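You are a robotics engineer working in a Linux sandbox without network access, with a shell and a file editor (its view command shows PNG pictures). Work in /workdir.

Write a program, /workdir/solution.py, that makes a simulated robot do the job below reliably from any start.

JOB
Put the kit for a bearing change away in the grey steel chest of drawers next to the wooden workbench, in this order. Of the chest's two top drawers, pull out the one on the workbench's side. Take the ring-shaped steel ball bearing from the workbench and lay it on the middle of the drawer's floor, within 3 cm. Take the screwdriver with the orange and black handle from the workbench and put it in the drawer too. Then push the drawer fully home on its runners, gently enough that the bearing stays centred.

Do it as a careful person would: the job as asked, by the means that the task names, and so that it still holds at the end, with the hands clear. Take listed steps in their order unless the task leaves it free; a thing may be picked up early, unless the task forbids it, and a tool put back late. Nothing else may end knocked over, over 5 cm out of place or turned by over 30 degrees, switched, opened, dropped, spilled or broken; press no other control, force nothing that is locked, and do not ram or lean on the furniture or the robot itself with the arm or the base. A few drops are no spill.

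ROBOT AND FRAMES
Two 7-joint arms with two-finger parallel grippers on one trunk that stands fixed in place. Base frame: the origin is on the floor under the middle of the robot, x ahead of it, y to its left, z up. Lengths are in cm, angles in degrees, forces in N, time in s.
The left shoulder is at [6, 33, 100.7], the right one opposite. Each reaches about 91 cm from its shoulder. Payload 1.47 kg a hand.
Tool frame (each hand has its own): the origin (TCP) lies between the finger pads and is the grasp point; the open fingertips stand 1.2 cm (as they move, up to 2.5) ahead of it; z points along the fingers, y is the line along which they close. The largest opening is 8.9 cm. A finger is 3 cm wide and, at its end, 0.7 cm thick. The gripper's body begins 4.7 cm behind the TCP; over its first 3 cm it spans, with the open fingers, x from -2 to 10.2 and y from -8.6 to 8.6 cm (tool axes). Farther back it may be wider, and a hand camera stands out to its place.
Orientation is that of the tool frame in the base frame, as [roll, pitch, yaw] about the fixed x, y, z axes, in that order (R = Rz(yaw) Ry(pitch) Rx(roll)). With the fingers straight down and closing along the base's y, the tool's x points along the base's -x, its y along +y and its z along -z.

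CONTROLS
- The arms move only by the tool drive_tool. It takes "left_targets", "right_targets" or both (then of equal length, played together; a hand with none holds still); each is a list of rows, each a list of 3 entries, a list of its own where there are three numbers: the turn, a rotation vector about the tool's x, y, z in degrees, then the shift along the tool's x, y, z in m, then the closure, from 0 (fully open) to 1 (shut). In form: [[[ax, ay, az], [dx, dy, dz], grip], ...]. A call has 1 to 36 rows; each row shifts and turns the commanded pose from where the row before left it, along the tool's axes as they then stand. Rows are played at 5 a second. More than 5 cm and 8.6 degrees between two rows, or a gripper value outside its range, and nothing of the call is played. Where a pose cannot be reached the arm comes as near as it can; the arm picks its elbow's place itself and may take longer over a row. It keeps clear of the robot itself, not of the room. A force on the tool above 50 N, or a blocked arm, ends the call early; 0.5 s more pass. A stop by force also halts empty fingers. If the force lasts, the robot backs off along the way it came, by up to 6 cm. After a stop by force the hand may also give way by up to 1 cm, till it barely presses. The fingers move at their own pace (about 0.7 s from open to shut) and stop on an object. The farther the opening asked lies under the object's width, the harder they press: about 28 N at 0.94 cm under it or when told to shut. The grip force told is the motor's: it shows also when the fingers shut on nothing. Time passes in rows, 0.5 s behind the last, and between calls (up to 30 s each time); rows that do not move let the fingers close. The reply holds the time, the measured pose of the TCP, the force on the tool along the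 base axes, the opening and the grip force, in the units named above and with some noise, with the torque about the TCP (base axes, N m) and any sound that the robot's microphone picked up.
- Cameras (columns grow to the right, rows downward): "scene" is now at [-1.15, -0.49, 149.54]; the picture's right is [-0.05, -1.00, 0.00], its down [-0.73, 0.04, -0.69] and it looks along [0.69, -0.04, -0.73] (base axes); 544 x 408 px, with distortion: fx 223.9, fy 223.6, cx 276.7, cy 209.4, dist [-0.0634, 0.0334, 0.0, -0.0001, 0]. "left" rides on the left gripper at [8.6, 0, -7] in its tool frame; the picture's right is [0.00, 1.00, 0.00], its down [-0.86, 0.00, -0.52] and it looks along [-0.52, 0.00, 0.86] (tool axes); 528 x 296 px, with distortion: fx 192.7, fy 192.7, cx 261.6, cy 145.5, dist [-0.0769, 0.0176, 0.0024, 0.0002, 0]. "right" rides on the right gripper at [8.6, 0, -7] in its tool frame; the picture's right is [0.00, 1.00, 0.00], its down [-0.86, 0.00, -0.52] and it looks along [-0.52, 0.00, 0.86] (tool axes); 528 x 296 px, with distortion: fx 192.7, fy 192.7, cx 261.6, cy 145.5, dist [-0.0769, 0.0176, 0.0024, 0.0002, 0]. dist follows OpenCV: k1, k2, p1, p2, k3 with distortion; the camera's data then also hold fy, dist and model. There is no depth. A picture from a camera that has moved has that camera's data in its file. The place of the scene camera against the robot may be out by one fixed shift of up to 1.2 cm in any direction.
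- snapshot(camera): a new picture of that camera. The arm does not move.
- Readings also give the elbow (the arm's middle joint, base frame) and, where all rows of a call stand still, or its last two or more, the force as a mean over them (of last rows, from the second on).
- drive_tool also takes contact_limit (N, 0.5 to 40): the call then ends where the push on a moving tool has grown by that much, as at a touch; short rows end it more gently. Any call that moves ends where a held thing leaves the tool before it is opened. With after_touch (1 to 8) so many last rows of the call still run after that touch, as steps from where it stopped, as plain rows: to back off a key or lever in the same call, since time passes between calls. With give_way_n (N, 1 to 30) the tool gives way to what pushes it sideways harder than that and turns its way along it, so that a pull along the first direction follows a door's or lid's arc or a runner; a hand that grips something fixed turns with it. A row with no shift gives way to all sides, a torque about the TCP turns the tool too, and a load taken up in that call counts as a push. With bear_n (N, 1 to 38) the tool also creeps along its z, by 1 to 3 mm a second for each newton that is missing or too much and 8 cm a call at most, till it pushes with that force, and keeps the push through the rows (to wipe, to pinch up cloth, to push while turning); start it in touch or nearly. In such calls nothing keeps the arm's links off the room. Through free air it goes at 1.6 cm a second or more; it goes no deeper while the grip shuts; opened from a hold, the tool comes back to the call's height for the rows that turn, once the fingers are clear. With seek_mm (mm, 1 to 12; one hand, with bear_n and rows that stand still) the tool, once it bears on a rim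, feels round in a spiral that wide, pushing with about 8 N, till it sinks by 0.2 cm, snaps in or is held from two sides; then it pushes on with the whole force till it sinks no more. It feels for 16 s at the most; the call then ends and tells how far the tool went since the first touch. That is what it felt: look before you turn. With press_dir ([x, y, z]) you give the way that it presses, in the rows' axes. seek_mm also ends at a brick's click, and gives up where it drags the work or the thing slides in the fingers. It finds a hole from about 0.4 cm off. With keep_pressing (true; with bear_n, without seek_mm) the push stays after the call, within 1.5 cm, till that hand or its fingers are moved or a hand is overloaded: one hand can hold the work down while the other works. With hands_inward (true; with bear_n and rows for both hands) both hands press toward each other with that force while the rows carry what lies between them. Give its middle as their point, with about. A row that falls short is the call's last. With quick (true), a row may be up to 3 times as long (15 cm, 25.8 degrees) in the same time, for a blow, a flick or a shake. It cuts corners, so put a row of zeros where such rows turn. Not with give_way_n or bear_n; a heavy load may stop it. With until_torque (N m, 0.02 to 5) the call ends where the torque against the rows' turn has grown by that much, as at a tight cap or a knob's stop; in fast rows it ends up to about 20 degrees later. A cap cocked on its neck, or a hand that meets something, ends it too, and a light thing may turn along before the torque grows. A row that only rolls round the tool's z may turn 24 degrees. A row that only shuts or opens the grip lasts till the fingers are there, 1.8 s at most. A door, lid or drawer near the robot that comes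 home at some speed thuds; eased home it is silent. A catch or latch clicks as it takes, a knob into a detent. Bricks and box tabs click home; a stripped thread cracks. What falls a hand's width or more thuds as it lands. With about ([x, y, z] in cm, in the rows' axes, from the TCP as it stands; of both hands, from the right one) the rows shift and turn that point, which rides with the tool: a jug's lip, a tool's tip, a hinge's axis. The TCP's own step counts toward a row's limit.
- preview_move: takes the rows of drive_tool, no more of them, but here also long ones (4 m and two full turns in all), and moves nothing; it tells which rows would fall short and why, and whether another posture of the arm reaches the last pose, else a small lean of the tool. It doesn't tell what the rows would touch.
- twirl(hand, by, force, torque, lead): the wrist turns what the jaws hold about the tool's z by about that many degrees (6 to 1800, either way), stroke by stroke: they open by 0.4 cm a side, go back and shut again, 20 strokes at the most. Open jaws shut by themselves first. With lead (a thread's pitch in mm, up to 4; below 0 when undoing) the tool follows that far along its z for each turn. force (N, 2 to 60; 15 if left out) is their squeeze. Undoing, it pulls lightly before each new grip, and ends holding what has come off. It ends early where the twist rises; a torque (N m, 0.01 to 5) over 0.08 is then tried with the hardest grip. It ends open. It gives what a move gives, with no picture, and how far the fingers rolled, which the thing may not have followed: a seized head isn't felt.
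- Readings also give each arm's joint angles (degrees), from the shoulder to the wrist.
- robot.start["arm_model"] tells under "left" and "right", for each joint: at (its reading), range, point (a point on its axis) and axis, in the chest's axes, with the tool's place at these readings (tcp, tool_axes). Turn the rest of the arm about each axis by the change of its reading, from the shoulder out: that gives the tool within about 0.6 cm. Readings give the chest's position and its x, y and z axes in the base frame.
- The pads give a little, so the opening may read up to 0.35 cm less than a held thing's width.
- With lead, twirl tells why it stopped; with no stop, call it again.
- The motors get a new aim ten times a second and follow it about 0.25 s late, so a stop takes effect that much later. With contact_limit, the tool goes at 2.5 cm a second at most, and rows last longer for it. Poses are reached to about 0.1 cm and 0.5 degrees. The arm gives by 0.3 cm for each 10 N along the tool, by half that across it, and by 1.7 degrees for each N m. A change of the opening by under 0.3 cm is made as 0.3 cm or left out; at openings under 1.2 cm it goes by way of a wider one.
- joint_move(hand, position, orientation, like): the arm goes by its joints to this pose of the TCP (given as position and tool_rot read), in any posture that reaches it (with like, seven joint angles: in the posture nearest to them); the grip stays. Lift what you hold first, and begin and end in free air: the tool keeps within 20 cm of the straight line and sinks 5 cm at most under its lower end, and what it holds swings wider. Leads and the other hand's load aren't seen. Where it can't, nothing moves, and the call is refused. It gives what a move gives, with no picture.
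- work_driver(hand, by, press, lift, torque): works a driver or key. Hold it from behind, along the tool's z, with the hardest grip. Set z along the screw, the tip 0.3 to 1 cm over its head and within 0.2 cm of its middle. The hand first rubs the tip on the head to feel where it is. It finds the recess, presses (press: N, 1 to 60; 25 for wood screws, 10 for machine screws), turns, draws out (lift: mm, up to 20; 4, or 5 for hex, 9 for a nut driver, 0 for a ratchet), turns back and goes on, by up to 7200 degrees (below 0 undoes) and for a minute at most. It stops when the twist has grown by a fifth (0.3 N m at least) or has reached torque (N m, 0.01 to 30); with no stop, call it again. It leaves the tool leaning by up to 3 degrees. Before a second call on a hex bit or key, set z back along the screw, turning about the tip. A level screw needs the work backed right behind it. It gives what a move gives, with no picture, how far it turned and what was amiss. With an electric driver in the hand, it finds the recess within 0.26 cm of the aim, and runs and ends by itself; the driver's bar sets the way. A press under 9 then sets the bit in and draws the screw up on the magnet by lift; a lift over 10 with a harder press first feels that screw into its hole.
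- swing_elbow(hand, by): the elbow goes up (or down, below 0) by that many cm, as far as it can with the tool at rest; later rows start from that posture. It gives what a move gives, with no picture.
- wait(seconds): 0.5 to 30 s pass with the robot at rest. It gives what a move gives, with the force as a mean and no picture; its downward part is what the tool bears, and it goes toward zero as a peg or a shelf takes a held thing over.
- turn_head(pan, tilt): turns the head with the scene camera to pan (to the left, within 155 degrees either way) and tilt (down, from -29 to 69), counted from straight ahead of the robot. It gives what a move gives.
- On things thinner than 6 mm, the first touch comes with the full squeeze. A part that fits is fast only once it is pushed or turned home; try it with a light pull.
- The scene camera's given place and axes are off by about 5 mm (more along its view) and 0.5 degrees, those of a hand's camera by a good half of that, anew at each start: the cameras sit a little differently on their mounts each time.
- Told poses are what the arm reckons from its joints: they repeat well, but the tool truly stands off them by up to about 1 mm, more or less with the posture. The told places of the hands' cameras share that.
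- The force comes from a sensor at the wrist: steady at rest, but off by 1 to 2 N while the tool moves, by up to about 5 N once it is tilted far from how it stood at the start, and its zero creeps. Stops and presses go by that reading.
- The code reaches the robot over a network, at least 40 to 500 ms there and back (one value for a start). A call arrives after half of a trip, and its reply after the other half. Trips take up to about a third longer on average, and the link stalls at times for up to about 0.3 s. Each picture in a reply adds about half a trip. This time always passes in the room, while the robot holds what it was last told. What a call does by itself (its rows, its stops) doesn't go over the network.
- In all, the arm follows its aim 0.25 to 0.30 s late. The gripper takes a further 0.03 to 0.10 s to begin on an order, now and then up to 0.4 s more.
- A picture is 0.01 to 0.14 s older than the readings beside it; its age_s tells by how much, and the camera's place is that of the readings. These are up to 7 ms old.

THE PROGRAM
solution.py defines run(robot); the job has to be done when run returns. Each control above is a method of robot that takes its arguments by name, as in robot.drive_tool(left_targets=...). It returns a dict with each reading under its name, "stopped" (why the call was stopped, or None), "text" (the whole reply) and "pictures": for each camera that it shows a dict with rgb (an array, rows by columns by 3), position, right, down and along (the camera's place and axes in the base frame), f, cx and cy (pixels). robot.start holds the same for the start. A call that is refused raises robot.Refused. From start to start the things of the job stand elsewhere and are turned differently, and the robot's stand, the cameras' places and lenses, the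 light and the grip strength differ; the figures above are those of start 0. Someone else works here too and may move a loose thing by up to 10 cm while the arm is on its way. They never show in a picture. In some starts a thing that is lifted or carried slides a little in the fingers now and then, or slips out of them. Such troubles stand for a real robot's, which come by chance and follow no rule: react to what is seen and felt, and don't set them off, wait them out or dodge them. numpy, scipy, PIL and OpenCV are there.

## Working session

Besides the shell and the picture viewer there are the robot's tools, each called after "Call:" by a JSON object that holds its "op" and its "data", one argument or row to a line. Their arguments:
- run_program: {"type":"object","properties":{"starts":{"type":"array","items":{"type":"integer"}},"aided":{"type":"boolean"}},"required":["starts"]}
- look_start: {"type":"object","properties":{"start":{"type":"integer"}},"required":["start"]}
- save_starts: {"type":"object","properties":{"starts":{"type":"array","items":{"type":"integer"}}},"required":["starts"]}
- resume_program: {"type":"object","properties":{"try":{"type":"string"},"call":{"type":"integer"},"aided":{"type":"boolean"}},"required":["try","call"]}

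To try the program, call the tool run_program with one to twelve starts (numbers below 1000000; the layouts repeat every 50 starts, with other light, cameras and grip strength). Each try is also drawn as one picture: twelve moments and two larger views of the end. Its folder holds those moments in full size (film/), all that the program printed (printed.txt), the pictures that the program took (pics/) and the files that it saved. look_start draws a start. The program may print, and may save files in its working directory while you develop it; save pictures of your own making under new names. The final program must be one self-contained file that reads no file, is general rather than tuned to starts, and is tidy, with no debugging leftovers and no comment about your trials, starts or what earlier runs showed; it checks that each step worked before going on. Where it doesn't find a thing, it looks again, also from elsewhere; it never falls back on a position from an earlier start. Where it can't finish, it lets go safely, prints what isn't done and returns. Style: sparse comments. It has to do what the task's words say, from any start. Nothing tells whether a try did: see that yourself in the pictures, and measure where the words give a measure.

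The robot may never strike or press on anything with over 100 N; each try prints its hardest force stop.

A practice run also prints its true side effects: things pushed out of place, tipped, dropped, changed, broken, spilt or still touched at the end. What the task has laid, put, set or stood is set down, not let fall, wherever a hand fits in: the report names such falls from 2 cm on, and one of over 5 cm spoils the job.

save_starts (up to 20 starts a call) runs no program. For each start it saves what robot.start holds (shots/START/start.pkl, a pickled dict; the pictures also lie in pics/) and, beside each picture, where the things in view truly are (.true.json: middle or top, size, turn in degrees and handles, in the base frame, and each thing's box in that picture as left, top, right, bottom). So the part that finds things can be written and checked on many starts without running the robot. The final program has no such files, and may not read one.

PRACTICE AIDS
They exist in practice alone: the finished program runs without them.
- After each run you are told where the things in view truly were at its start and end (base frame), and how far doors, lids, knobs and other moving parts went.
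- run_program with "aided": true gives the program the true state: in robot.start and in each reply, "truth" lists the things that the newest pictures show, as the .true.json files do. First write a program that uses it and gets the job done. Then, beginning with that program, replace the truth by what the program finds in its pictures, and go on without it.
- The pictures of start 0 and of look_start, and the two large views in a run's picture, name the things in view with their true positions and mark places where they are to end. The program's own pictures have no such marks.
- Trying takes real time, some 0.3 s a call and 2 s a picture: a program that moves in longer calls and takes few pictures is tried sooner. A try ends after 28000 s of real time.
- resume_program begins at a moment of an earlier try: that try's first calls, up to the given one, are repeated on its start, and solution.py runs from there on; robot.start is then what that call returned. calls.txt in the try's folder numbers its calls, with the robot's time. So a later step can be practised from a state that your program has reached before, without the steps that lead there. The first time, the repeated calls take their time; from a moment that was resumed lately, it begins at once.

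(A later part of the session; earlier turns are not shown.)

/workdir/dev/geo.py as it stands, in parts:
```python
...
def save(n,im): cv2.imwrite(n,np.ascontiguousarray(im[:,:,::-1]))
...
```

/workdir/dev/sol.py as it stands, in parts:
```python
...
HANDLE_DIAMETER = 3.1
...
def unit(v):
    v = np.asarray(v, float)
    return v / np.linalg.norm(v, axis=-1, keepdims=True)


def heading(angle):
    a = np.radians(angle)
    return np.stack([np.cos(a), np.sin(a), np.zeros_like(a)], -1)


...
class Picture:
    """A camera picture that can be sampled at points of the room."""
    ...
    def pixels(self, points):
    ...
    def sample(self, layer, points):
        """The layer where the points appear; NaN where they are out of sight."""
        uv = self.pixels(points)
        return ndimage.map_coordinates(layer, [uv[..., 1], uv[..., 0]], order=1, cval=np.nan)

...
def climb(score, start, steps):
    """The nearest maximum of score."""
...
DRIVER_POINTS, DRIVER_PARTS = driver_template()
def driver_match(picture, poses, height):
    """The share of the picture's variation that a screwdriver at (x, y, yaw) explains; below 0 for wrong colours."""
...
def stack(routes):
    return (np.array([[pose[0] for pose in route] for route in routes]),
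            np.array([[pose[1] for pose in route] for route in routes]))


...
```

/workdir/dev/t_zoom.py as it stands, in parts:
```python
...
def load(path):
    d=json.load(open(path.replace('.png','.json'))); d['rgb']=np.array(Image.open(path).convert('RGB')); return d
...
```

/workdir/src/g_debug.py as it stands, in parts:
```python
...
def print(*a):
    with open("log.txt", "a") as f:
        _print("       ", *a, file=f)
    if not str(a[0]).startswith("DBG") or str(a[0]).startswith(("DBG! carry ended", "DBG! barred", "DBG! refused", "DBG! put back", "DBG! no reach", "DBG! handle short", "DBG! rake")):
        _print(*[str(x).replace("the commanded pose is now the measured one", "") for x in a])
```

```bash
cd /workdir && sed -n 1,360p src/f_job.py
```

```text
# ---------------------------------------------------------------- driving the robot

class Body:
    """The robot's latest readings and the moves that the job is made of."""

    def __init__(self, robot):
        self.robot = robot
        self.readings = dict(robot.start)
        self.arms = {hand: Arm(robot.start, hand) for hand in HANDS}
        self.aim = {hand: self.pose(hand) for hand in HANDS}
        self.closure = {hand: 1 - min(self.opening(hand) / MAX_OPENING, 1) for hand in HANDS}

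    def call(self, control, **arguments):
        reply = getattr(self.robot, control)(**arguments)
        self.readings.update(reply)
        debug_call(self, control, arguments, reply)  # DBG
        return reply

    def pose(self, hand):
        r = Rotation.from_euler("xyz", self.readings[hand + "_tool_rot"], degrees=True).as_matrix()
        return np.array(self.readings[hand + "_position"], float), r

    def joints(self, hand):
        return np.array(self.readings[hand + "_joint angles"], float)

    def opening(self, hand):
        return self.readings[hand + "_grip_width"]

    def force(self, hand):
        return np.array(self.readings[hand + "_wrist_force"], float)

    def look(self, camera):
        data = self.call("snapshot", camera=camera)["pictures"][camera]
        return Picture(data, self.opening(camera) if camera in HANDS else None)

    def rows(self, hand, poses, length, angle):
        """Rows for straight moves through the poses, each with the pose where it ends."""
        (p, r), rows = self.aim[hand], []
        for goal, goal_r in poses:
            swing = Rotation.from_matrix(r.T @ goal_r).as_rotvec(degrees=True)
            steps = 1 + int(max(np.linalg.norm(goal - p) / length, np.linalg.norm(swing) / angle))
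            shift, step = (goal - p) / steps, Rotation.from_rotvec(swing / steps, degrees=True).as_matrix()
            for _ in range(steps):
                row = [(swing / steps).tolist(), (r.T @ shift / 100).tolist(), self.closure[hand]]
                p, r = p + shift, r @ step
                rows.append((row, (p, r)))
        return rows

    def can_follow(self, hand, poses):
        rows = [row for row, _ in self.rows(hand, poses, 400, 360)]
        text = self.robot.preview_move(**{hand + "_targets": rows})["text"]
        if "fall short" in text: print('DBG preview', text[:400])
        return "fall short" not in text

    def move(self, hand, poses, speed=20.0, touch=None, rest=0, loaded=False):
        """Straight moves through poses at this speed (cm/s); False if a touch or anything else ended them.

        A loaded hand lags behind its aim, which is then no sign of having fallen short.
        """
        rows = self.rows(hand, poses, speed / 5, 8.4)
        rows += [([[0.0] * 3, [0.0] * 3, self.closure[hand]], rows[-1][1] if rows else self.aim[hand])] * rest
        limit = {} if touch is None else {"contact_limit": touch}
        for k in range(0, len(rows), 36):
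            part = rows[k:k + 36]
            reply = self.call("drive_tool", **{hand + "_targets": [row for row, _ in part]}, **limit)
            if reply["stopped"] or "out of reach" in reply["text"]:
                self.aim[hand] = self.pose(hand)
                return False
            self.aim[hand] = part[-1][1]
        miss = np.linalg.norm(self.pose(hand)[0] - self.aim[hand][0])
        if miss > 0.3 and not loaded:
            self.aim[hand] = self.pose(hand)
        return loaded or miss < 2.0

    def shift(self, hand, by, **how):
        p, r = self.aim[hand]
        return self.move(hand, [(p + by, r)], **how)

    def grip(self, hand, opening):
        self.closure[hand] = float(np.clip(1 - opening / MAX_OPENING, 0, 1))
        self.move(hand, [], rest=3)

    def take_posture(self, hand, goal):
        """Goes by the joints, in stages short enough for the arm to keep to the postures asked."""
        for _ in range(12):
            here = self.joints(hand)
            if np.abs(goal - here).max() < 2:
                return True
            stages = np.ceil(np.abs(goal - here).max() / 42)
            q = here + (goal - here) / stages
            p, r = self.arms[hand].forward(q)[:2]
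            try:
                reply = self.call("joint_move", hand=hand, position=p.tolist(), like=q.tolist(),
                                  orientation=Rotation.from_matrix(r).as_euler("xyz", degrees=True).tolist())
            except self.robot.Refused as reason:
                print('DBG! refused', np.round(self.joints(hand)), np.round(q), reason)
                return False
            self.aim[hand] = self.pose(hand) if reply["stopped"] else (p, r)
            if np.abs(self.joints(hand) - q).max() > 10: print('DBG! posture', here.round(), q.round(), self.joints(hand).round())
            if reply["stopped"] or stages == 1:
                return not reply["stopped"] and np.abs(self.joints(hand) - goal).max() < 40
        return False


# ---------------------------------------------------------------- the job

HANDLE_OPENING = 2.9
HEAD_VIEWS = ((0, 50), (-20, 48), (22, 58), (0, 68), (-40, 50), (45, 50), (0, 35))
Transfer = namedtuple("Transfer", "score pick style placings")
Carry = namedtuple("Carry", "score lift across descent way_out")


class Job:
    def __init__(self, robot):
        self.body = Body(robot)
        self.site = self.overview = None
        self.ready = {hand: self.body.joints(hand) for hand in HANDS}
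        self.way_out = {hand: [] for hand in HANDS}
        self.sighted, self.stowed = {}, {}

    # -- getting about

    def planner(self, hand, opening, held=None, clutter=None):
        low = finger_spheres(opening) if held is None else np.vstack([finger_spheres(opening), held])
        return Planner(hand, self.body.arms, self.site, opening, low, clutter)

    def withdraw(self, hand):
        """Back along the way the hand came in, and up to where it may swing freely."""
        way, self.way_out[hand] = self.way_out[hand], []
        for touch in (None, 15):
            way = [pose for pose in way if pose[0][2] > self.body.pose(hand)[0][2]]
            if not way or self.body.move(hand, way, touch=touch):
                break
        rise = ENTRY_HEIGHT - self.body.pose(hand)[0][2]
        if rise > 1.5:
            self.body.shift(hand, rise * UP, touch=15 if rise > 5 else None)

    def swing_to(self, hand, q):
        self.withdraw(hand)
        here = self.body.joints(hand)
        ways = [[q], [(here + q) / 2 + [0, -15, 0, -10, 0, 10, 0], q], [self.ready[hand], q]]
        if self.site is not None:
            planner = self.planner(hand, MAX_OPENING)
            ways.sort(key=lambda way: -min(planner.sweep([here] + way), 3))
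            print('DBG sweep', [float(round(planner.sweep([here] + way), 1)) for way in ways])
        for way in ways:
            if all(self.body.take_posture(hand, posture) for posture in way):
                return
        raise Trouble(f"the {hand} arm cannot get into position")

    def park(self, *hands):
        for hand in hands or HANDS:
            if np.linalg.norm(self.body.pose(hand)[0] - self.body.arms[hand].forward(PARKED)[0]) > 2:
                self.swing_to(hand, PARKED)

    def enter(self, plan):
        """Goes to the beginning of a plan; False if the route doesn't work from the posture reached."""
        self.park(other(plan.hand))
        self.swing_to(plan.hand, plan.first)
        return plan.planner.allows(self.body.joints(plan.hand), plan.route)

    def go_down(self, hand, pose, **how):
        """Moves on along a route and remembers the way back."""
        self.way_out[hand].insert(0, self.body.aim[hand])
        return self.body.move(hand, [pose], **how)

    # -- looking

    def head_pictures(self, views=HEAD_VIEWS):
        self.park()
        for pan, tilt in views:
            self.body.call("turn_head", pan=pan, tilt=tilt)
            self.body.call("wait", seconds=0.5)
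            yield self.body.look("scene")

    def hand_pictures(self, places, facings, leans=(0,)):
        """A picture from each of the places at which a hand can hold its camera."""
        attitudes = [(facing, lean) for facing in facings for lean in leans]
        costs = [0.02 * (abs(wrap(facing - facings[0])) + abs(lean - leans[0])) for facing, lean in attitudes]
        for place in places:
            routes = [[(place, downward(*attitude))] for attitude in attitudes]
            plan = best(plan for hand in HANDS
                        for plan in self.planner(hand, MAX_OPENING).from_anywhere(routes, costs, self.body.joints(hand)))
            if plan:
                self.enter(plan)
                self.body.grip(plan.hand, MAX_OPENING)
                yield self.body.look(plan.hand)

    def survey(self):
        for picture in self.head_pictures():
            self.site = next(filter(None, (Site.beside_bench(picture, front) for front in find_chest(picture))), None)
            if self.site is not None:
                break
        else:
            raise Trouble("the chest of drawers next to the workbench was not found")
        self.overview = picture
        for kit in (BEARING, SCREWDRIVER):
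            self.sighted[kit] = self.spot(kit, picture, [BENCH_TOP]), picture
        print('DBG! survey', self.site.origin, self.site.yaw, self.site.bench_front, self.site.bench_edge, {k.name: v[0] for k, v in self.sighted.items()})
        self.survey_front()

    def survey_front(self):
        site = self.site
        places = [site.at(depth, across, ENTRY_HEIGHT) for depth, across in ((-13, -8), (-16, 0), (-11, -16), (-19, -8))]
        for picture in self.hand_pictures(places, site.yaw + np.array([180, 160, 200, 140, 220]), (12, 0)):
            front = refine_chest(picture, site.pose(), site.column)
            if front is not None:
                # Until the bar has been felt, err on the side on which the fingers have more room.
                site.set_pose(front - [*0.4 * site.inward[:2], 0])
                print('DBG! front', site.origin, site.yaw)
                return
        raise Trouble("the drawer's front was not made out from close by")

    def spot(self, kit, picture, heights, near=None, radius=16.0):
        """The best sighting of the thing on these surfaces, or None."""
        found = []
        for height in heights:
            if near is None:
                grid = level_grid((0, -100), (110, 100), height, 0.3)
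            else:
                grid = level_grid(near - radius, near + radius, height, 0.2)
            inside = self.site.on_surface(grid, height, -1.5) & np.isfinite(picture.sample(picture.light, grid))
            inside &= np.min([np.linalg.norm(grid - arm.shoulder, axis=-1) for arm in self.body.arms.values()], 0) < 95
            found.append(kit.find(picture, grid, inside) if inside.any() else None)
        return max(filter(None, found), key=lambda sighting: (not sighting.upright, sighting.score), default=None)

    def drawer_pictures(self):
        site = self.site
        places = [site.at(depth - site.pulled, across, ENTRY_HEIGHT)
                  for depth, across in ((10, 0), (15, 6), (11, -13), (25, 13), (11, 13), (25, -13))]
        return self.hand_pictures(places, site.yaw + np.arange(180, 540, 30), (0, 15, -15))

    def search(self, kit):
        """Looks everywhere with the head and the hands; gives the sighting and its picture."""
        site = self.site
        over_bench = [site.at(site.bench_front + depth, site.bench_edge + across, ENTRY_HEIGHT + 9)
                      for across in (12, 40) for depth in (12, 35)]
        for picture in chain(self.head_pictures(HEAD_VIEWS[:2]), self.drawer_pictures(), self.head_pictures(HEAD_VIEWS[2:]),
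                             self.hand_pictures(over_bench, site.yaw + np.arange(180, 540, 30), (0, 15, -15))):
            sighting = self.spot(kit, picture, [BENCH_TOP, FLOOR_HEIGHT, CHEST_TOP, PLATE_TOP])
            print('DBG! search', kit.name, sighting)
            if sighting:
                return sighting, picture
        raise Trouble(f"the {kit.name} was not found")

    def check_travel(self):
        """Trusts the hand's reckoning of the drawer's travel unless the head sees otherwise."""
        site = self.site
        for picture in self.head_pictures(((20, 55), (0, 50), (35, 62))):
            seen = label_travel(picture, site)
            print('DBG! travel', round(site.pulled, 2), 'seen', seen)
            if seen is not None:
                if abs(seen - site.pulled) > 6:
                    site.pulled = seen if seen > 3.5 else 0.0
                return

    # -- the drawer

    def plan_slide(self, goal, barred):
        """A hand and a grip on the handle with which the drawer can be slid to `goal`."""
        site, shut = self.site, copy(self.site)
        shut.pulled = 0.0  # the drawer travels with the hand, so it is no obstacle
        styles = [(tilt, lean, flip) for tilt in (33, 40) for lean in range(-30, 31, 10) for flip in (1, -1)]
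        costs = [0.012 * abs(lean) + 0.03 * (40 - tilt) for tilt, lean, _ in styles]
        routes = [handle_approach(site, handle_pose(site, site.pulled, *style))
                  + handle_approach(site, handle_pose(site, goal, *style))[::-1] for style in styles]
        plans = [plan._replace(tag=styles[plan.tag]) for hand in HANDS
                 for plan in Planner(hand, self.body.arms, shut, HANDLE_OPENING)
                 .from_anywhere(routes, costs, self.body.joints(hand), key=3 if goal > site.pulled else 4, tries=300)]
        return best(plan for plan in plans if (plan.hand, plan.tag) not in barred)

    def enter_for_slide(self, goal, tries):
        """Brings a hand above the handle, in a posture from which the robot itself finds the whole slide in reach."""
        barred = []
        while len(barred) < tries and (plan := self.plan_slide(goal, barred)):
            if self.enter(plan):
                self.body.grip(plan.hand, HANDLE_OPENING)
                if self.body.can_follow(plan.hand, plan.route[1:]):
                    return plan
            print('DBG! barred', plan.hand, plan.tag, plan.score)
            barred.append((plan.hand, plan.tag))
        return None

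    def take_handle(self, plan):
        """Grips the bar; where the fingers find it corrects the drawer's place."""
        body, site, hand = self.body, self.site, plan.hand
        above, near, (p, r) = plan.route[1:4]
        if not (self.go_down(hand, above) and self.go_down(hand, near)):
            return False
        self.go_down(hand, (p, r), touch=5)
        short = (p - body.pose(hand)[0]) @ r[:, 2]
        if short > 0.9:
            print('DBG! handle short', short)
            return False
        body.grip(hand, 0)
        if not self.holds_bar(hand):
            return False
        error = (body.pose(hand)[0] - p) @ r[:, 1] / (site.inward @ r[:, 1])
        if site.pulled == 0:
            site.origin = site.origin + error * site.inward
        else:
            site.pulled -= error
        print('DBG! bar', plan.hand, plan.tag, round(plan.score, 1), 'short', round(short, 2), 'error', round(error, 2), site.origin, round(site.pulled, 2))
        return True

    def holds_bar(self, hand):
        return abs(self.body.opening(hand) - BAR_DIAMETER) < 0.45

    def let_go_of_handle(self, hand):
        self.body.move(hand, [self.body.pose(hand)], speed=5.0, loaded=True)
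        self.body.grip(hand, HANDLE_OPENING)
        self.way_out[hand] = handle_approach(self.site, self.body.pose(hand))[-2::-1]
        self.withdraw(hand)
        self.check_travel()

    def slide(self, hand, by, speed):
        """Moves the held drawer outward by so much, checking the hold on the way. False if it ended early."""
        body, site = self.body, self.site
        parts = int(np.ceil(abs(by) / 8))
        for _ in range(parts):
            start = body.pose(hand)[0]
            free = body.shift(hand, -by / parts * site.inward, speed=speed, loaded=True)
            if not self.holds_bar(hand):
                return False
            site.pulled += (start - body.pose(hand)[0]) @ site.inward
            print('DBG slide', round(by, 2), round(site.pulled, 2), np.round(site.axes() @ body.force(hand), 1), body.opening(hand))
            if not free:
                return False
        return True

    def open_drawer(self):
        site = self.site
        goal = site.room_to_pull()
        for nudge in (-1.0, 2.0, -1.0, 0.0):
            # Some reach is kept in hand, so that the bar can be taken again for closing.
            while (plan := self.enter_for_slide(goal + 0.7, 3)) is None:
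                goal -= 1.0
                if goal < FLOOR_MIDDLE - 3:
                    raise Trouble("no arm can pull the drawer out")
            taken = self.take_handle(plan)
            if taken:
                goal = min(goal + 0.2, site.room_to_pull())
                way = goal - site.pulled
                past_catch = min(way, 5.0)
                if self.slide(plan.hand, past_catch, 2.0):
                    self.slide(plan.hand, way - past_catch, 7.0)
            self.let_go_of_handle(plan.hand)
            if site.pulled > min(goal - 1.0, 26.0):
                return
            if site.pulled < 1.2:
                site.pulled = 0.0
                site.origin = site.origin + (not taken) * nudge * site.inward
        raise Trouble("the drawer did not come out")

    def push_home(self, hand):
        """Eases the held drawer in till it stands firm at its stop."""
        body, site = self.body, self.site
        idle = body.force(hand)
        free = self.slide(hand, min(3.0 - site.pulled, 0), 5.0) and self.slide(hand, -site.pulled - 0.5, 0.8)
        for _ in range(12):
```

```bash
cd /workdir && sed -n 360,700p src/f_job.py; cat src/g_debug.py; cat build.sh; cat dev/t_dset.py
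```

```text
        for _ in range(12):
            push = (idle - body.force(hand)) @ site.inward
            print('DBG push', round(push, 1), round(site.pulled, 2))
            if not free or push > 38:
                break
            if push > 18 and site.pulled < 0.3:
                return True
            free = self.slide(hand, -0.5, 0.8)
        return False

    def close_drawer(self):
        for _ in range(4):
            plan = self.enter_for_slide(0.0, 8)
            if plan is None:
                raise Trouble("no arm can push the drawer home")
            home = self.take_handle(plan) and self.push_home(plan.hand)
            self.let_go_of_handle(plan.hand)
            if home and self.site.pulled < 0.5:
                return
        raise Trouble("the drawer did not go fully home")

    # -- the kit

    def clutter_round(self, kit, sighting, picture):
        if sighting.place[2] == BENCH_TOP:
            return bench_clutter(picture, self.site, kit.outline(sighting.place, sighting.yaw))
        return self.drawer_clutter(kit)

    def drawer_clutter(self, kit):
        others = [thing.outline(s.place, s.yaw) for thing, s in self.stowed.items() if thing is not kit]
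        return Clutter(np.vstack(others) if others else [], FLOOR_HEIGHT + TOOLS_HEIGHT)

    def pick_routes(self, kit, hand, style, sighting):
        yaws = np.arange(0, 360, 15.0) if kit.is_round else [sighting.yaw]
        shoulder = self.body.arms[hand].shoulder
        choices = [(yaw, roll) for yaw in yaws for roll in kit.rolls]
        routes = [approach(kit.grasp(sighting.place, yaw, style, roll), shoulder, ENTRY_HEIGHT) for yaw, roll in choices]
        return routes, np.array([style.cost + 0.0015 * style.lean ** 2 + 0.008 * roll ** 2 for _, roll in choices])

    def place_routes(self, kit, hand, style, targets):
        shoulder = self.body.arms[hand].shoulder
        choices = [(target, roll, follow) for target in targets for roll in kit.rolls for follow in (1.0, 0.6)]
        routes = [approach(kit.grasp(target.place, target.yaw, style, roll), shoulder, CARRY_HEIGHT, follow)
                  for target, roll, follow in choices]
        return routes, np.array([target.cost + 0.005 * roll ** 2 for target, roll, _ in choices])

    def plan_carry(self, q, placings):
        """The best way from the posture q, at the thing, to one of the placings; None if there is none."""
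        planner = placings[0][0].planner
        p, r = planner.arm.forward(q)[:2]
        back = r[:, 2] / r[2, 2]
        low, high = p + 3.5 * back, p + np.clip(CARRY_HEIGHT - p[2], 0, 10) * back
        top = high + max(CARRY_HEIGHT - high[2], 0) * UP
        routes, costs = [], []
        for plan, cost in placings:
            entry, look, check, end = plan.route
            ways = [[(high, r), *crossing((top, r), entry, self.site, long_way), look] for long_way in (False, True)]
            if max(p[2], end[0][2]) < WALL_TOP:
                ways.append([(low, r), *crossing((low, r), check, self.site), check])
            routes += [[(p, r), *way, check, end, look, entry] for way in ways]
            costs += [cost + effort(way) for way in ways]
        plans = planner.from_here(q, routes, np.array(costs))
        if not plans:
            return None
        route = plans[0].route
        return Carry(plans[0].score, route[1], route[2:-5], route[-5:-2], route[-2:])

    def plan_transfer(self, kit, sighting, clutter, targets, target_clutter, barred):
        """The best way to take the thing and put it on one of the targets, or None."""
        options = []
        for hand in HANDS:
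            picker = self.planner(hand, kit.opening, clutter=clutter)
            for style in kit.styles:
                if targets and (hand, style) not in barred:
                    picks = picker.from_anywhere(*self.pick_routes(kit, hand, style, sighting), self.body.joints(hand))
                    options += [(picks, style)] if picks else []
        chosen = Transfer(-np.inf, None, None, None)
        for picks, style in sorted(options, key=lambda option: -option[0][0].score):
            hand = picks[0].hand
            if picks[0].score < chosen.score + 0.5:
                break
            routes, costs = self.place_routes(kit, hand, style, targets)
            carrier = self.planner(hand, kit.opening, kit.held_spheres(style), target_clutter)
            places = carrier.from_anywhere(routes, costs, picks[0].last, tries=300)
            placings = [(plan, costs[plan.tag]) for plan in {plan.tag: plan for plan in places}.values()][:16]
            tried = []
            for pick in picks if places else []:
                if len(tried) == 4 or pick.score + places[0].score + 0.5 < chosen.score:
                    break
                if all(np.abs(pick.last - q).max() > 35 for q in tried):
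                    tried.append(pick.last)
                    carry = self.plan_carry(pick.last, placings)
                    if carry and pick.score + carry.score > chosen.score:
                        chosen = Transfer(pick.score + carry.score, pick, style, placings)
        return chosen if chosen.pick else None

    def close_in(self, kit, sighting, transfer):
        """Brings the open hand over the thing, looking twice on the way.

        Gives the pose to grip it in, or None if it isn't where it was thought to be; and the latest sighting.
        """
        body, hand, route = self.body, transfer.pick.hand, transfer.pick.route
        rotation = route[-1][1]
        roll = np.degrees(np.arcsin(-rotation[2, 1]))
        body.grip(hand, kit.opening)
        for stage, tolerance in ((1, 4.5), (2, 2.0)):
            if not self.go_down(hand, route[stage], speed=12, rest=2):
                return None, (None, None)
            picture = body.look(hand)
            seen = self.spot(kit, picture, [sighting.place[2]], sighting.place)
            print('DBG! look', kit.name, stage, seen)
            if seen is None or seen.upright:
                return None, (seen, picture)
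            if kit.is_round:
                sighting, seen = (s._replace(yaw=azimuth(rotation[:, 0])) for s in (sighting, seen))
            elif stage == 2 and abs(wrap(seen.yaw - sighting.yaw)) > 160:
                seen = seen._replace(yaw=seen.yaw + 180)  # too little of the shaft shows from so near
            route = approach(kit.grasp(seen.place, seen.yaw, transfer.style, roll), body.arms[hand].shoulder, ENTRY_HEIGHT)
            if (np.linalg.norm(seen.place - sighting.place) > tolerance or abs(wrap(seen.yaw - sighting.yaw)) > 25
                    or not transfer.pick.planner.allows(body.joints(hand), [body.aim[hand]] + route[2:])):
                return None, (seen, picture)
            sighting = seen
        body.move(hand, [route[2]], speed=8)
        return route[3], (sighting, picture)

    def reach(self, hand, pose):
        ok = self.go_down(hand, pose, touch=5) or self.body.pose(hand)[0][2] < pose[0][2] + 0.3
        if not ok: print('DBG! no reach', self.body.pose(hand)[0] - pose[0])
        return ok

    def grasp(self, kit, hand):
        self.body.grip(hand, 0)
        print('DBG! grip', self.body.opening(hand), self.body.force(hand))
        if kit.is_held(self.body.opening(hand)):
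            return True
        self.body.grip(hand, kit.opening)
        return False

    def carry(self, kit, hand, plan):
        """Lifts the held thing and takes it to just over its place; False if it is lost or the way is blocked."""
        body = self.body
        in_drawer = plan.across[-1][0][2] < WALL_TOP
        for poses, speed, way_out in (([plan.lift], 8, self.way_out[hand]),
                                      (plan.across, 12, plan.way_out if in_drawer else []),
                                      (plan.descent[:-1], 10, plan.way_out)):
            self.way_out[hand] = way_out
            if not (body.move(hand, poses, speed=speed) and kit.is_held(body.opening(hand))):
                print('DBG! carry ended', body.readings['stopped'], body.pose(hand)[0], body.opening(hand))
                return False
        return True

    def put_down(self, kit, hand, pose):
        """Lowers the held thing until it rests, and lets go; False if it is lost or doesn't get there."""
        body = self.body
        p, r = pose
        self.go_down(hand, (p + 1.2 * UP, r), touch=8)
        for limit in (4, 12):
            if not kit.is_held(body.opening(hand)):
                return False
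            body.move(hand, [(p - 1.0 * UP, r)], speed=1.5, touch=limit)
            if body.pose(hand)[0][2] < p[2] + 0.8:
                break
        print('DBG! set', body.pose(hand)[0] - p, body.opening(hand), body.force(hand))
        if body.pose(hand)[0][2] > p[2] + 1.8 or not kit.is_held(body.opening(hand)):
            return False
        body.grip(hand, kit.opening)
        return True

    def put_back(self, kit, pick):
        """Returns a thing that is still in the hand to where it was taken from."""
        print('DBG! put back')
        self.swing_to(pick.hand, pick.first)
        for pose in pick.route[1:-1]:
            self.go_down(pick.hand, pose, speed=10)
        if not self.put_down(kit, pick.hand, pick.route[-1]) and kit.is_held(self.body.opening(pick.hand)):
            raise Trouble(f"the {kit.name} cannot be put down")

    def look_back(self, kit, hand, place):
        """Draws the hand back from a thing just put down and looks where it lies."""
        way = self.way_out[hand]
        self.way_out[hand] = way[2:]
        self.body.move(hand, way[:2], speed=8, rest=2)
        picture = self.body.look(hand)
        height = FLOOR_HEIGHT if place[2] < WALL_TOP else BENCH_TOP
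        sighting = self.spot(kit, picture, [height], place)
        print('DBG! placed', sighting, self.site.floor_middle())
        return (sighting, picture) if sighting else self.search(kit)

    def choose_transfer(self, kit, sighting, picture, barred):
        """Into the drawer if one hand can do it, else to a handier place on the bench."""
        site = self.site
        clutter, taken = self.clutter_round(kit, sighting, picture), self.drawer_clutter(kit)
        transfer = self.plan_transfer(kit, sighting, clutter, drawer_targets(kit, site, taken), taken, barred)
        if transfer is None:
            on_bench = clutter if sighting.place[2] == BENCH_TOP else bench_clutter(self.overview, site)
            transfer = self.plan_transfer(kit, sighting, clutter, bench_targets(kit, site, on_bench), on_bench, barred)
        return transfer

    def move_thing(self, kit, transfer, pose):
        """Takes the thing that lies under the hand and sets it down; gives where, or None if that failed."""
        hand = transfer.pick.hand
        if not self.reach(hand, pose):
            return None
        plan = self.plan_carry(self.body.joints(hand), transfer.placings)
        print('DBG! carry', plan and round(plan.score, 1), plan and self.site.local(plan.descent[-1][0]) + [self.site.pulled, 0, 0])
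        if plan is None or not self.grasp(kit, hand):
            return None
        if self.carry(kit, hand, plan) and self.put_down(kit, hand, plan.descent[-1]):
            return plan.descent[-1][0]
        if kit.is_held(self.body.opening(hand)):
            self.put_back(kit, transfer.pick)
        return None

    def rake(self, sighting, picture):
        """Tips the bearing over if it stands on edge, else drags it into the open; False if no hand can."""
        body, site, height = self.body, self.site, sighting.place[2]
        if height == FLOOR_HEIGHT:
            goal = site.floor_middle() - 5 * site.inward
            sighting = sighting._replace(place=site.clear_of_walls(sighting.place, BEARING_DIAMETER / 2 + 0.1))
        elif height == BENCH_TOP:
            goal = site.at(site.bench_front + 18, site.bench_edge + 20, height)
        else:
            return False
        clutter = self.clutter_round(BEARING, sighting, picture)
        plan = best(plan for hand in HANDS for plan in self.planner(hand, 0.0, clutter=clutter).from_anywhere(
            *raking_routes(sighting, goal, body.arms[hand].shoulder), body.joints(hand), key=3, tries=300))
        print('DBG! rake', sighting, plan and (plan.hand, plan.score, plan.tag))
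        if plan is None:
            return False
        hand = plan.hand
        if self.enter(plan) and self.go_down(hand, plan.route[1], speed=12):
            body.grip(hand, 0)
            seen = self.spot(BEARING, body.look(hand), [height], sighting.place, 3.0)
            error = seen.place - sighting.place if seen and seen.upright == sighting.upright else np.zeros(3)
            check, start, end, *way_out = [(p + error, r) for p, r in plan.route[2:]]
            print('DBG! rake sees', seen, error)
            if self.go_down(hand, check, touch=8):
                self.go_down(hand, start, speed=1.5, touch=3)
                body.shift(hand, -0.2 * UP, loaded=True)
                print('DBG! rake at', body.pose(hand)[0] - start[0], body.force(hand))
                if body.shift(hand, end[0] - start[0], touch=15, loaded=True):
                    self.way_out[hand] = way_out
        return True

    def stow(self, kit):
        """Puts the thing in its place; one that slipped is taken up again, wherever it fell."""
        sighting, picture = self.sighted.pop(kit, (None, None))
        failed, failed_at = [], np.zeros(3)
        for _ in range(20):
            if sighting is None:
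                sighting, picture = self.search(kit)
            if np.linalg.norm(sighting.place - failed_at) > 4:
                failed, failed_at = [], sighting.place
            barred = [way for way in failed if failed.count(way) > 1]
            transfer = None if sighting.upright else self.choose_transfer(kit, sighting, picture, barred)
            if transfer is None and kit is BEARING and self.rake(sighting, picture):
                sighting = None
                continue
            if transfer is None:
                if not self.is_stowed(kit, sighting):
                    raise Trouble(f"the {kit.name} lies out of reach")
                print(f"The {kit.name} slipped into the drawer and cannot be taken up again.")
                break
            hand = transfer.pick.hand
            failed.append((hand, transfer.style))
            print('DBG! plan', kit.name, hand, transfer.style, round(transfer.pick.score, 1), round(transfer.score, 1))
            if not self.enter(transfer.pick):
                print('DBG! barred')
                continue
            pose, (sighting, picture) = self.close_in(kit, sighting, transfer)
            if pose is None:
                continue
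            place = self.move_thing(kit, transfer, pose)
            sighting, picture = (None, None) if place is None else self.look_back(kit, hand, place)
            if sighting and self.is_stowed(kit, sighting):
                break
        else:
            raise Trouble(f"the {kit.name} could not be put in its place")
        self.stowed[kit] = sighting

    def is_stowed(self, kit, sighting, tolerance=1.7):
        if sighting.place[2] != FLOOR_HEIGHT or sighting.upright:
            return False
        return kit is not BEARING or np.linalg.norm(sighting.place - self.site.floor_middle()) < tolerance

    def check_kit(self):
        """Looks into the drawer once more, and puts right what no longer lies in its place."""
        for _ in range(3):
            missing = list(self.stowed)
            for picture in chain(self.drawer_pictures(), self.head_pictures(HEAD_VIEWS[:3])):
                sightings = {kit: self.spot(kit, picture, [FLOOR_HEIGHT]) for kit in missing}
                print('DBG! check', list(sightings.values()), self.site.floor_middle())
                missing = [kit for kit, seen in sightings.items() if not (seen and self.is_stowed(kit, seen, 2.2))]
                if not missing:
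                    return
            self.stow(missing[0])
        raise Trouble("the kit does not stay in its place")

    def let_go(self):
        """Sets down what a hand still holds, and draws the hands clear."""
        body = self.body
        for hand in HANDS:
            if body.closure[hand] == 1 and body.opening(hand) > 0.5:
                if not self.holds_bar(hand):
                    body.shift(hand, (FLOOR_HEIGHT - body.pose(hand)[0][2]) * UP, touch=6)
                body.grip(hand, body.opening(hand) + 2)
            self.withdraw(hand)


def run(robot):
    np.set_printoptions(precision=2, suppress=True, linewidth=200, legacy="1.25")  # DBG
    job = Job(robot)
    steps = [("find the drawer", job.survey), ("pull the drawer out", job.open_drawer),
             ("lay the bearing on the middle of its floor", lambda: job.stow(BEARING)),
             ("put the screwdriver in", lambda: job.stow(SCREWDRIVER)),
             ("see that both lie in place", job.check_kit), ("push the drawer home", job.close_drawer)]
    for k, (_, step) in enumerate(steps):
        try:
            step()
        except (Trouble, robot.Refused) as reason:
            print(f"Stopped: {reason}. Not done: {'; '.join(name for name, _ in steps[k:])}.")
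            job.let_go()
            return
    print("Done: the bearing and the screwdriver are in the drawer, and it is shut.")


LOG = []


def debug_call(body, control, arguments, reply):
    hand = arguments.get("hand") or next((k[:-8] for k in arguments if k.endswith("_targets")), None)
    line = f"{len(LOG) + 1:3d} t{reply.get('t', 0):6.1f} {control}"
    if hand:
        line += f" {hand[0]} at {np.array(reply[hand + '_position'])} q {np.round(body.joints(hand)).astype(int)} F {body.force(hand)} w {body.opening(hand)}"
    if 'like' in arguments:
        line += f" like {np.round(arguments['like']).astype(int)}"
    if control in ("snapshot", "turn_head"):
        line += " " + str(arguments)
    if reply.get("stopped"):
        line += " STOP " + str(reply["stopped"])
    usual = ("t:", "left_", "right_", "chest ", "head pan", "left joints allow", "right joints allow", "truth")
    extra = [l for l in reply["text"].split("\n") if l and not l.startswith(usual)]
    if extra and control != "snapshot":
        line += " || " + " | ".join(extra)[:400]
    for h in HANDS:
        if reply.get("truth") and control == "snapshot" and h == "left":
            line += " TRUTH " + str([(t["name"][-12:], t.get("centre") or t.get("top"), t.get("yaw"), t.get("tilt")) for t in reply["truth"] if "bearing" in t["name"] or "screwdriver" in t["name"]])
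    LOG.append(line)
    with open("log.txt", "a") as f:
        f.write(line + "\n")


_print = print


def print(*a):
    with open("log.txt", "a") as f:
        _print("       ", *a, file=f)
    if not str(a[0]).startswith("DBG") or str(a[0]).startswith(("DBG! carry ended", "DBG! barred", "DBG! refused", "DBG! put back", "DBG! no reach", "DBG! handle short", "DBG! rake")):
        _print(*[str(x).replace("the commanded pose is now the measured one", "") for x in a])
#!/bin/bash
cd /workdir; cat src/[a-f]_*.py > dev/sol.py; cat src/[a-g]_*.py > solution.py
from t_edge import *
import pickle
np.set_printoptions(precision=2,suppress=True)
S=[]
for d in sorted(glob.glob('../runs/01[6-9]_*')+glob.glob('../runs/02*')):
    V=views(d); L=open(d+'/log.txt').read().split('\n'); k=-1; items=[]
    for i,l in enumerate(L):
        if re.match(r'\s*\d+ t.* snapshot',l):
            k+=1; n=L[i+1]
            m=re.search(r'Sighting\(place=array\(\[([^\]]*)\]\), yaw=(-?\d+\.\d\d+)',n) if re.search('look screwdriver|placed|search screwdriver|survey|check',n) else None
            if m: items.append(dict(V[k],place=np.array(eval(m[1])),yaw=float(m[2]),kind=n.split()[1]))
            elif re.search(r'look screwdriver \d None',n): items.append(dict(V[k],place=None,kind='miss'))
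    for i,o in enumerate(items):
        if o['kind']=='miss':
            ref=next((x for x in items[i:] if x['kind'] in('look','search')),None) or [x for x in items[:i] if x['kind'] in('look','search')][-1]
            o['place'],o['yaw']=ref['place'],ref['yaw']
    S+=[o for o in items if not (o['kind']=='search' and o['yaw']==0)]
pickle.dump(S,open('dset.pkl','wb')); print(len(S))
ims=[]
for o in [o for o in S if o['kind']=='miss' and 'start28' not in o['path']]+[o for o in S if o['kind']=='miss' and 'start28' in o['path']][:3]:
    print(o['path'][8:],o['place'],o['yaw']); ims.append(cv2.resize(load(o['path'])['rgb'],None,fx=.7,fy=.7))
ims+=[0*ims[0]]*(-len(ims)%3)
Image.fromarray(np.vstack([np.hstack(ims[k:k+3]) for k in range(0,len(ims),3)])).save('../pics/zmiss.png')
```

```bash
cd /workdir/dev && cat t_zoom.py t_edge.py | head -80; ls ../runs | tail -20; python3 - <<'E'
import pickle
S=pickle.load(open('dset.pkl','rb'))
from collections import Counter
print(Counter(o['kind'] for o in S))
for o in S:
    if o['kind']=='miss': print(o)
E
```

```text
from sol import *
import json,sys
from PIL import Image
def load(path):
    d=json.load(open(path.replace('.png','.json'))); d['rgb']=np.array(Image.open(path).convert('RGB')); return d
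def ortho(d,c,rad=4.5,n=180):
    P=Picture(d); g=level_grid(np.array(c[:2])-rad,np.array(c[:2])+rad,c[2],2*rad/n)[:n,:n][::-1,::-1]
    uv=P.pixels(g).astype(np.float32)
    return cv2.remap(d['rgb'],uv[...,0],uv[...,1],cv2.INTER_CUBIC)
if __name__=='__main__':
    R='../runs/020_start121/pics/'
    ims=[ortho(load(R+n+'.png'),(40.2,-26.7,91.2)) for n in ('007_scene','047_scene','053_right','056_right')]
    ims+=[ortho(load(R+n+'.png'),(40.5,16,70.6)) for n in ('074_scene','077_scene','082_left','085_left','091_scene','094_scene','100_scene','103_scene')]
    im=np.vstack([np.hstack(ims[k:k+4]) for k in (0,4,8)])
    Image.fromarray(cv2.resize(im,None,fx=1.5,fy=1.5)).save('../pics/z121.png')
from t_zoom import *
import glob,re
def views(d):
    pics=[p for p in sorted(glob.glob(d+'/pics/*.png')) if '/000_' not in p]
    L=open(d+'/log.txt').read().split('\n'); k=-1; w={'l':8.87,'r':8.87}; out=[]
    for i,l in enumerate(L):
        m=re.match(r'\s*\d+ t.* (?:drive_tool|joint_move) ([lr]) at .* w ([\d.]+)',l)
        if m: w[m[1]]=float(m[2])
        if re.match(r'\s*\d+ t.* snapshot',l):
            k+=1; cam=re.search(r"'camera': '(\w+)'",l)[1]
            T=eval(l.split('TRUTH ')[1]) if 'TRUTH' in l else []
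            b=next((t for t in T if 'bearing' in t[0]),None)
            out.append(dict(path=pics[k],w=w.get(cam[0]),b=b))
    return out
if __name__=='__main__':
    ims=[]
    for d in ('../runs/021_start4','../runs/021_start9'):
        for o in views(d):
            if o['b'] and o['b'][3]>45:
                print(o['path'],o['b']); D=load(o['path']); uv=Picture(D).pixels(np.array(o['b'][1]))
                s=int(4.5*D['f']/np.linalg.norm(np.array(o['b'][1])-D['position']))+2
                M=np.array([[90/s,0,90-90/s*uv[0]],[0,90/s,90-90/s*uv[1]]])
                ims.append(cv2.warpAffine(D['rgb'],M,(180,180),flags=cv2.INTER_CUBIC))
    ims+=[0*ims[0]]*(-len(ims)%6)
    Image.fromarray(np.vstack([np.hstack(ims[k:k+6]) for k in range(0,len(ims),6)])).save('../pics/zedge.png')
019_start113
020_start114
020_start115
020_start116
020_start117
020_start118
020_start119
020_start120
020_start121
020_start123
020_start124
021_start21
021_start4
021_start9
022_start16
022_start21
022_start4
023_start25
023_start28
023_start29
Counter({'look': 165, 'search': 49, 'placed': 47, 'survey': 40, 'check': 35, 'miss': 20})
{'path': '../runs/017_start10/pics/082_right.png', 'w': 5.81, 'b': ('ball bearing', [51.7, 30.0, 70.0], -168.0, 0), 'place': array([ 66.97, -22.04,  90.  ]), 'kind': 'miss', 'yaw': 38.02589004158739}
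{'path': '../runs/020_start115/pics/092_right.png', 'w': 5.84, 'b': None, 'place': array([ 73.57, -21.4 ,  90.  ]), 'kind': 'miss', 'yaw': 172.59140477566314}
{'path': '../runs/020_start119/pics/081_right.png', 'w': 5.84, 'b': None, 'place': array([ 46.95, -29.84,  90.  ]), 'kind': 'miss', 'yaw': 114.14160299649302}
{'path': '../runs/020_start119/pics/094_right.png', 'w': 5.84, 'b': None, 'place': array([ 46.94, -29.84,  90.  ]), 'kind': 'miss', 'yaw': 114.09978217332275}
{'path': '../runs/020_start119/pics/107_right.png', 'w': 5.84, 'b': None, 'place': array([ 46.95, -29.82,  90.  ]), 'kind': 'miss', 'yaw': 114.20779097854216}
{'path': '../runs/023_start28/pics/079_right.png', 'w': 5.83, 'b': ('ball bearing', [47.3, 24.8, 70.0], 95.0, 0), 'place': array([ 60.04, -49.35,  90.  ]), 'kind': 'miss', 'yaw': 53.67365343120085}
{'path': '../runs/023_start28/pics/093_right.png', 'w': 5.83, 'b': ('ball bearing', [47.3, 24.8, 70.0], 95.0, 0), 'place': array([ 60.08, -49.38,  90.  ]), 'kind': 'miss', 'yaw': 54.04673073638753}
{'path': '../runs/023_start28/pics/222_right.png', 'w': 5.81, 'b': ('ball bearing', [47.5, 24.8, 70.0], 98.0, 0), 'place': array([43.62, 26.03, 69.4 ]), 'kind': 'miss', 'yaw': 109.87072873737554}
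{'path': '../runs/023_start28/pics/236_right.png', 'w': 5.81, 'b': ('ball bearing', [47.5, 24.8, 70.0], 98.0, 0), 'place': array([43.62, 26.02, 69.4 ]), 'kind': 'miss', 'yaw': 109.8698974953578}
{'path': '../runs/023_start28/pics/251_left.png', 'w': 5.81, 'b': ('ball bearing', [47.5, 24.8, 70.0], 98.0, 0), 'place': array([43.63, 26.03, 69.4 ]), 'kind': 'miss', 'yaw': 109.92115635954451}
{'path': '../runs/023_start28/pics/266_left.png', 'w': 5.81, 'b': ('ball bearing', [47.5, 24.8, 70.0], 98.0, 0), 'place': array([43.62, 26.03, 69.4 ]), 'kind': 'miss', 'yaw': 109.85731760252281}
{'path': '../runs/023_start28/pics/338_right.png', 'w': 5.81, 'b': ('ball bearing', [47.5, 24.8, 70.0], 98.0, 0), 'place': array([43.61, 26.03, 69.4 ]), 'kind': 'miss', 'yaw': 110.04405069550864}
{'path': '../runs/023_start28/pics/360_right.png', 'w': 5.81, 'b': ('ball bearing', [47.5, 24.8, 70.0], 98.0, 0), 'place': array([43.61, 26.03, 69.4 ]), 'kind': 'miss', 'yaw': 110.01455394354798}
{'path': '../runs/023_start28/pics/396_right.png', 'w': 5.81, 'b': ('ball bearing', [47.5, 24.8, 70.0], 98.0, 0), 'place': array([43.62, 26.03, 69.4 ]), 'kind': 'miss', 'yaw': 109.85163974185798}
{'path': '../runs/023_start28/pics/410_right.png', 'w': 5.81, 'b': ('ball bearing', [47.5, 24.8, 70.0], 98.0, 0), 'place': array([43.62, 26.02, 69.4 ]), 'kind': 'miss', 'yaw': 109.88636961320941}
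{'path': '../runs/023_start28/pics/423_right.png', 'w': 5.81, 'b': ('ball bearing', [47.5, 24.8, 70.0], 98.0, 0), 'place': array([43.62, 26.03, 69.4 ]), 'kind': 'miss', 'yaw': 109.8574880000333}
{'path': '../runs/023_start28/pics/437_left.png', 'w': 5.81, 'b': ('ball bearing', [47.5, 24.8, 70.0], 98.0, 0), 'place': array([43.62, 26.04, 69.4 ]), 'kind': 'miss', 'yaw': 109.88175567485246}
{'path': '../runs/023_start28/pics/451_left.png', 'w': 5.81, 'b': ('ball bearing', [47.5, 24.8, 70.0], 98.0, 0), 'place': array([43.62, 26.03, 69.4 ]), 'kind': 'miss', 'yaw': 109.86142163163015}
{'path': '../runs/023_start28/pics/522_right.png', 'w': 5.81, 'b': ('ball bearing', [47.5, 24.8, 70.0], 98.0, 0), 'place': array([43.62, 26.03, 69.4 ]), 'kind': 'miss', 'yaw': 110.06791140288419}
{'path': '../runs/023_start28/pics/543_right.png', 'w': 5.81, 'b': ('ball bearing', [47.5, 24.8, 70.0], 98.0, 0), 'place': array([43.62, 26.03, 69.4 ]), 'kind': 'miss', 'yaw': 110.06791140288419}
```

```bash
cd /workdir/dev && export OMP_NUM_THREADS=1 OPENBLAS_NUM_THREADS=1 && cat > t_miss3.py <<'E'
from t_zoom import *
import pickle
np.set_printoptions(precision=3,suppress=True)
S=pickle.load(open('dset.pkl','rb'))
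def parts(P,poses,height):
    along = heading(poses[..., 2])
    middle = np.array([*poses[:2],height+HANDLE_DIAMETER/2])
    across = unit(np.cross(along, P.eye - middle))
    points = middle + DRIVER_POINTS @ np.stack([along, across, np.cross(across, along)], -2)
    out=[]
    for l in (P.redness,P.warmth,P.light):
        v=P.sample(l,points); ok=np.isfinite(v)
        out.append([ (round(float(np.nanmean(v[m>0])),2),round(float(np.nanstd(v[m>0])),2)) for m in DRIVER_PARTS.T])
    return points,out
ims=[]
M=[o for o in S if o['kind']=='miss']
for o in [M[1],M[3],M[5],M[7]]:
    d=load(o['path']); P=Picture(d,o['w']); h=o['place'][2]
    pose,sc=climb(lambda v: driver_match(P,v,h),[*o['place'][:2],o['yaw']],[.4,.4,3])
    pts,out=parts(P,pose,h)
    print(o['path'],o['place'],o['yaw'],pose,sc); [print('   ',x) for x in out]
    im=cv2.resize(d['rgb'],None,fx=3,fy=3,interpolation=cv2.INTER_CUBIC)
    im[cv2.resize(np.isnan(P.light).astype(np.uint8),None,fx=3,fy=3)>0]//=2
    uv=P.pixels(pts)*3+1
    for (u,v),m in zip(uv,DRIVER_PARTS):
        cv2.circle(im,(int(u),int(v)),2,[(0,255,0),(255,0,0),(0,0,255),(255,0,255)][int(m.argmax())],-1)
    ims.append(im[100:850,400:1200])
Image.fromarray(np.vstack([np.hstack(ims[:2]),np.hstack(ims[2:])])).save('../pics/zmiss3.png')
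E
python3 t_miss3.py
```

```text
../runs/020_start115/pics/092_right.png [ 73.57 -21.4   90.  ] 172.59140477566314 [ 72.052 -22.085 172.472] 0.881951142895565
    [(0.24, 0.02), (0.39, 0.06), (0.04, 0.05), (-0.01, 0.02)]
    [(0.52, 0.03), (0.72, 0.13), (0.09, 0.09), (0.05, 0.04)]
    [(4.72, 0.13), (5.01, 0.16), (4.41, 0.09), (4.75, 0.16)]
../runs/020_start119/pics/094_right.png [ 46.94 -29.84  90.  ] 114.09978217332275 [ 46.301 -29.632 113.536] 0.7961636699047232
    [(0.25, 0.03), (0.36, 0.06), (0.04, 0.03), (0.01, 0.01)]
    [(0.54, 0.05), (0.7, 0.14), (0.1, 0.05), (0.05, 0.01)]
    [(4.58, 0.23), (4.9, 0.21), (4.38, 0.16), (5.07, 0.07)]
../runs/023_start28/pics/079_right.png [ 60.04 -49.35  90.  ] 53.67365343120085 [ 59.684 -47.301  45.316] -0.2969630024808312
    [(0.23, 0.07), (0.28, 0.13), (0.07, 0.06), (0.25, 0.0)]
    [(0.52, 0.14), (0.64, 0.21), (0.17, 0.1), (0.58, 0.02)]
    [(5.02, 0.2), (5.14, 0.3), (4.8, 0.19), (5.02, 0.05)]
../runs/023_start28/pics/222_right.png [43.62 26.03 69.4 ] 109.87072873737554 [ 42.915  27.426 109.204] 0.14640722813211887
    [(-0.05, 0.02), (0.16, 0.12), (0.05, 0.04), (-0.0, 0.0)]
    [(-0.07, 0.03), (0.47, 0.21), (0.13, 0.07), (0.01, 0.01)]
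    [(5.12, 0.34), (5.27, 0.23), (4.83, 0.23), (5.51, 0.04)]
```

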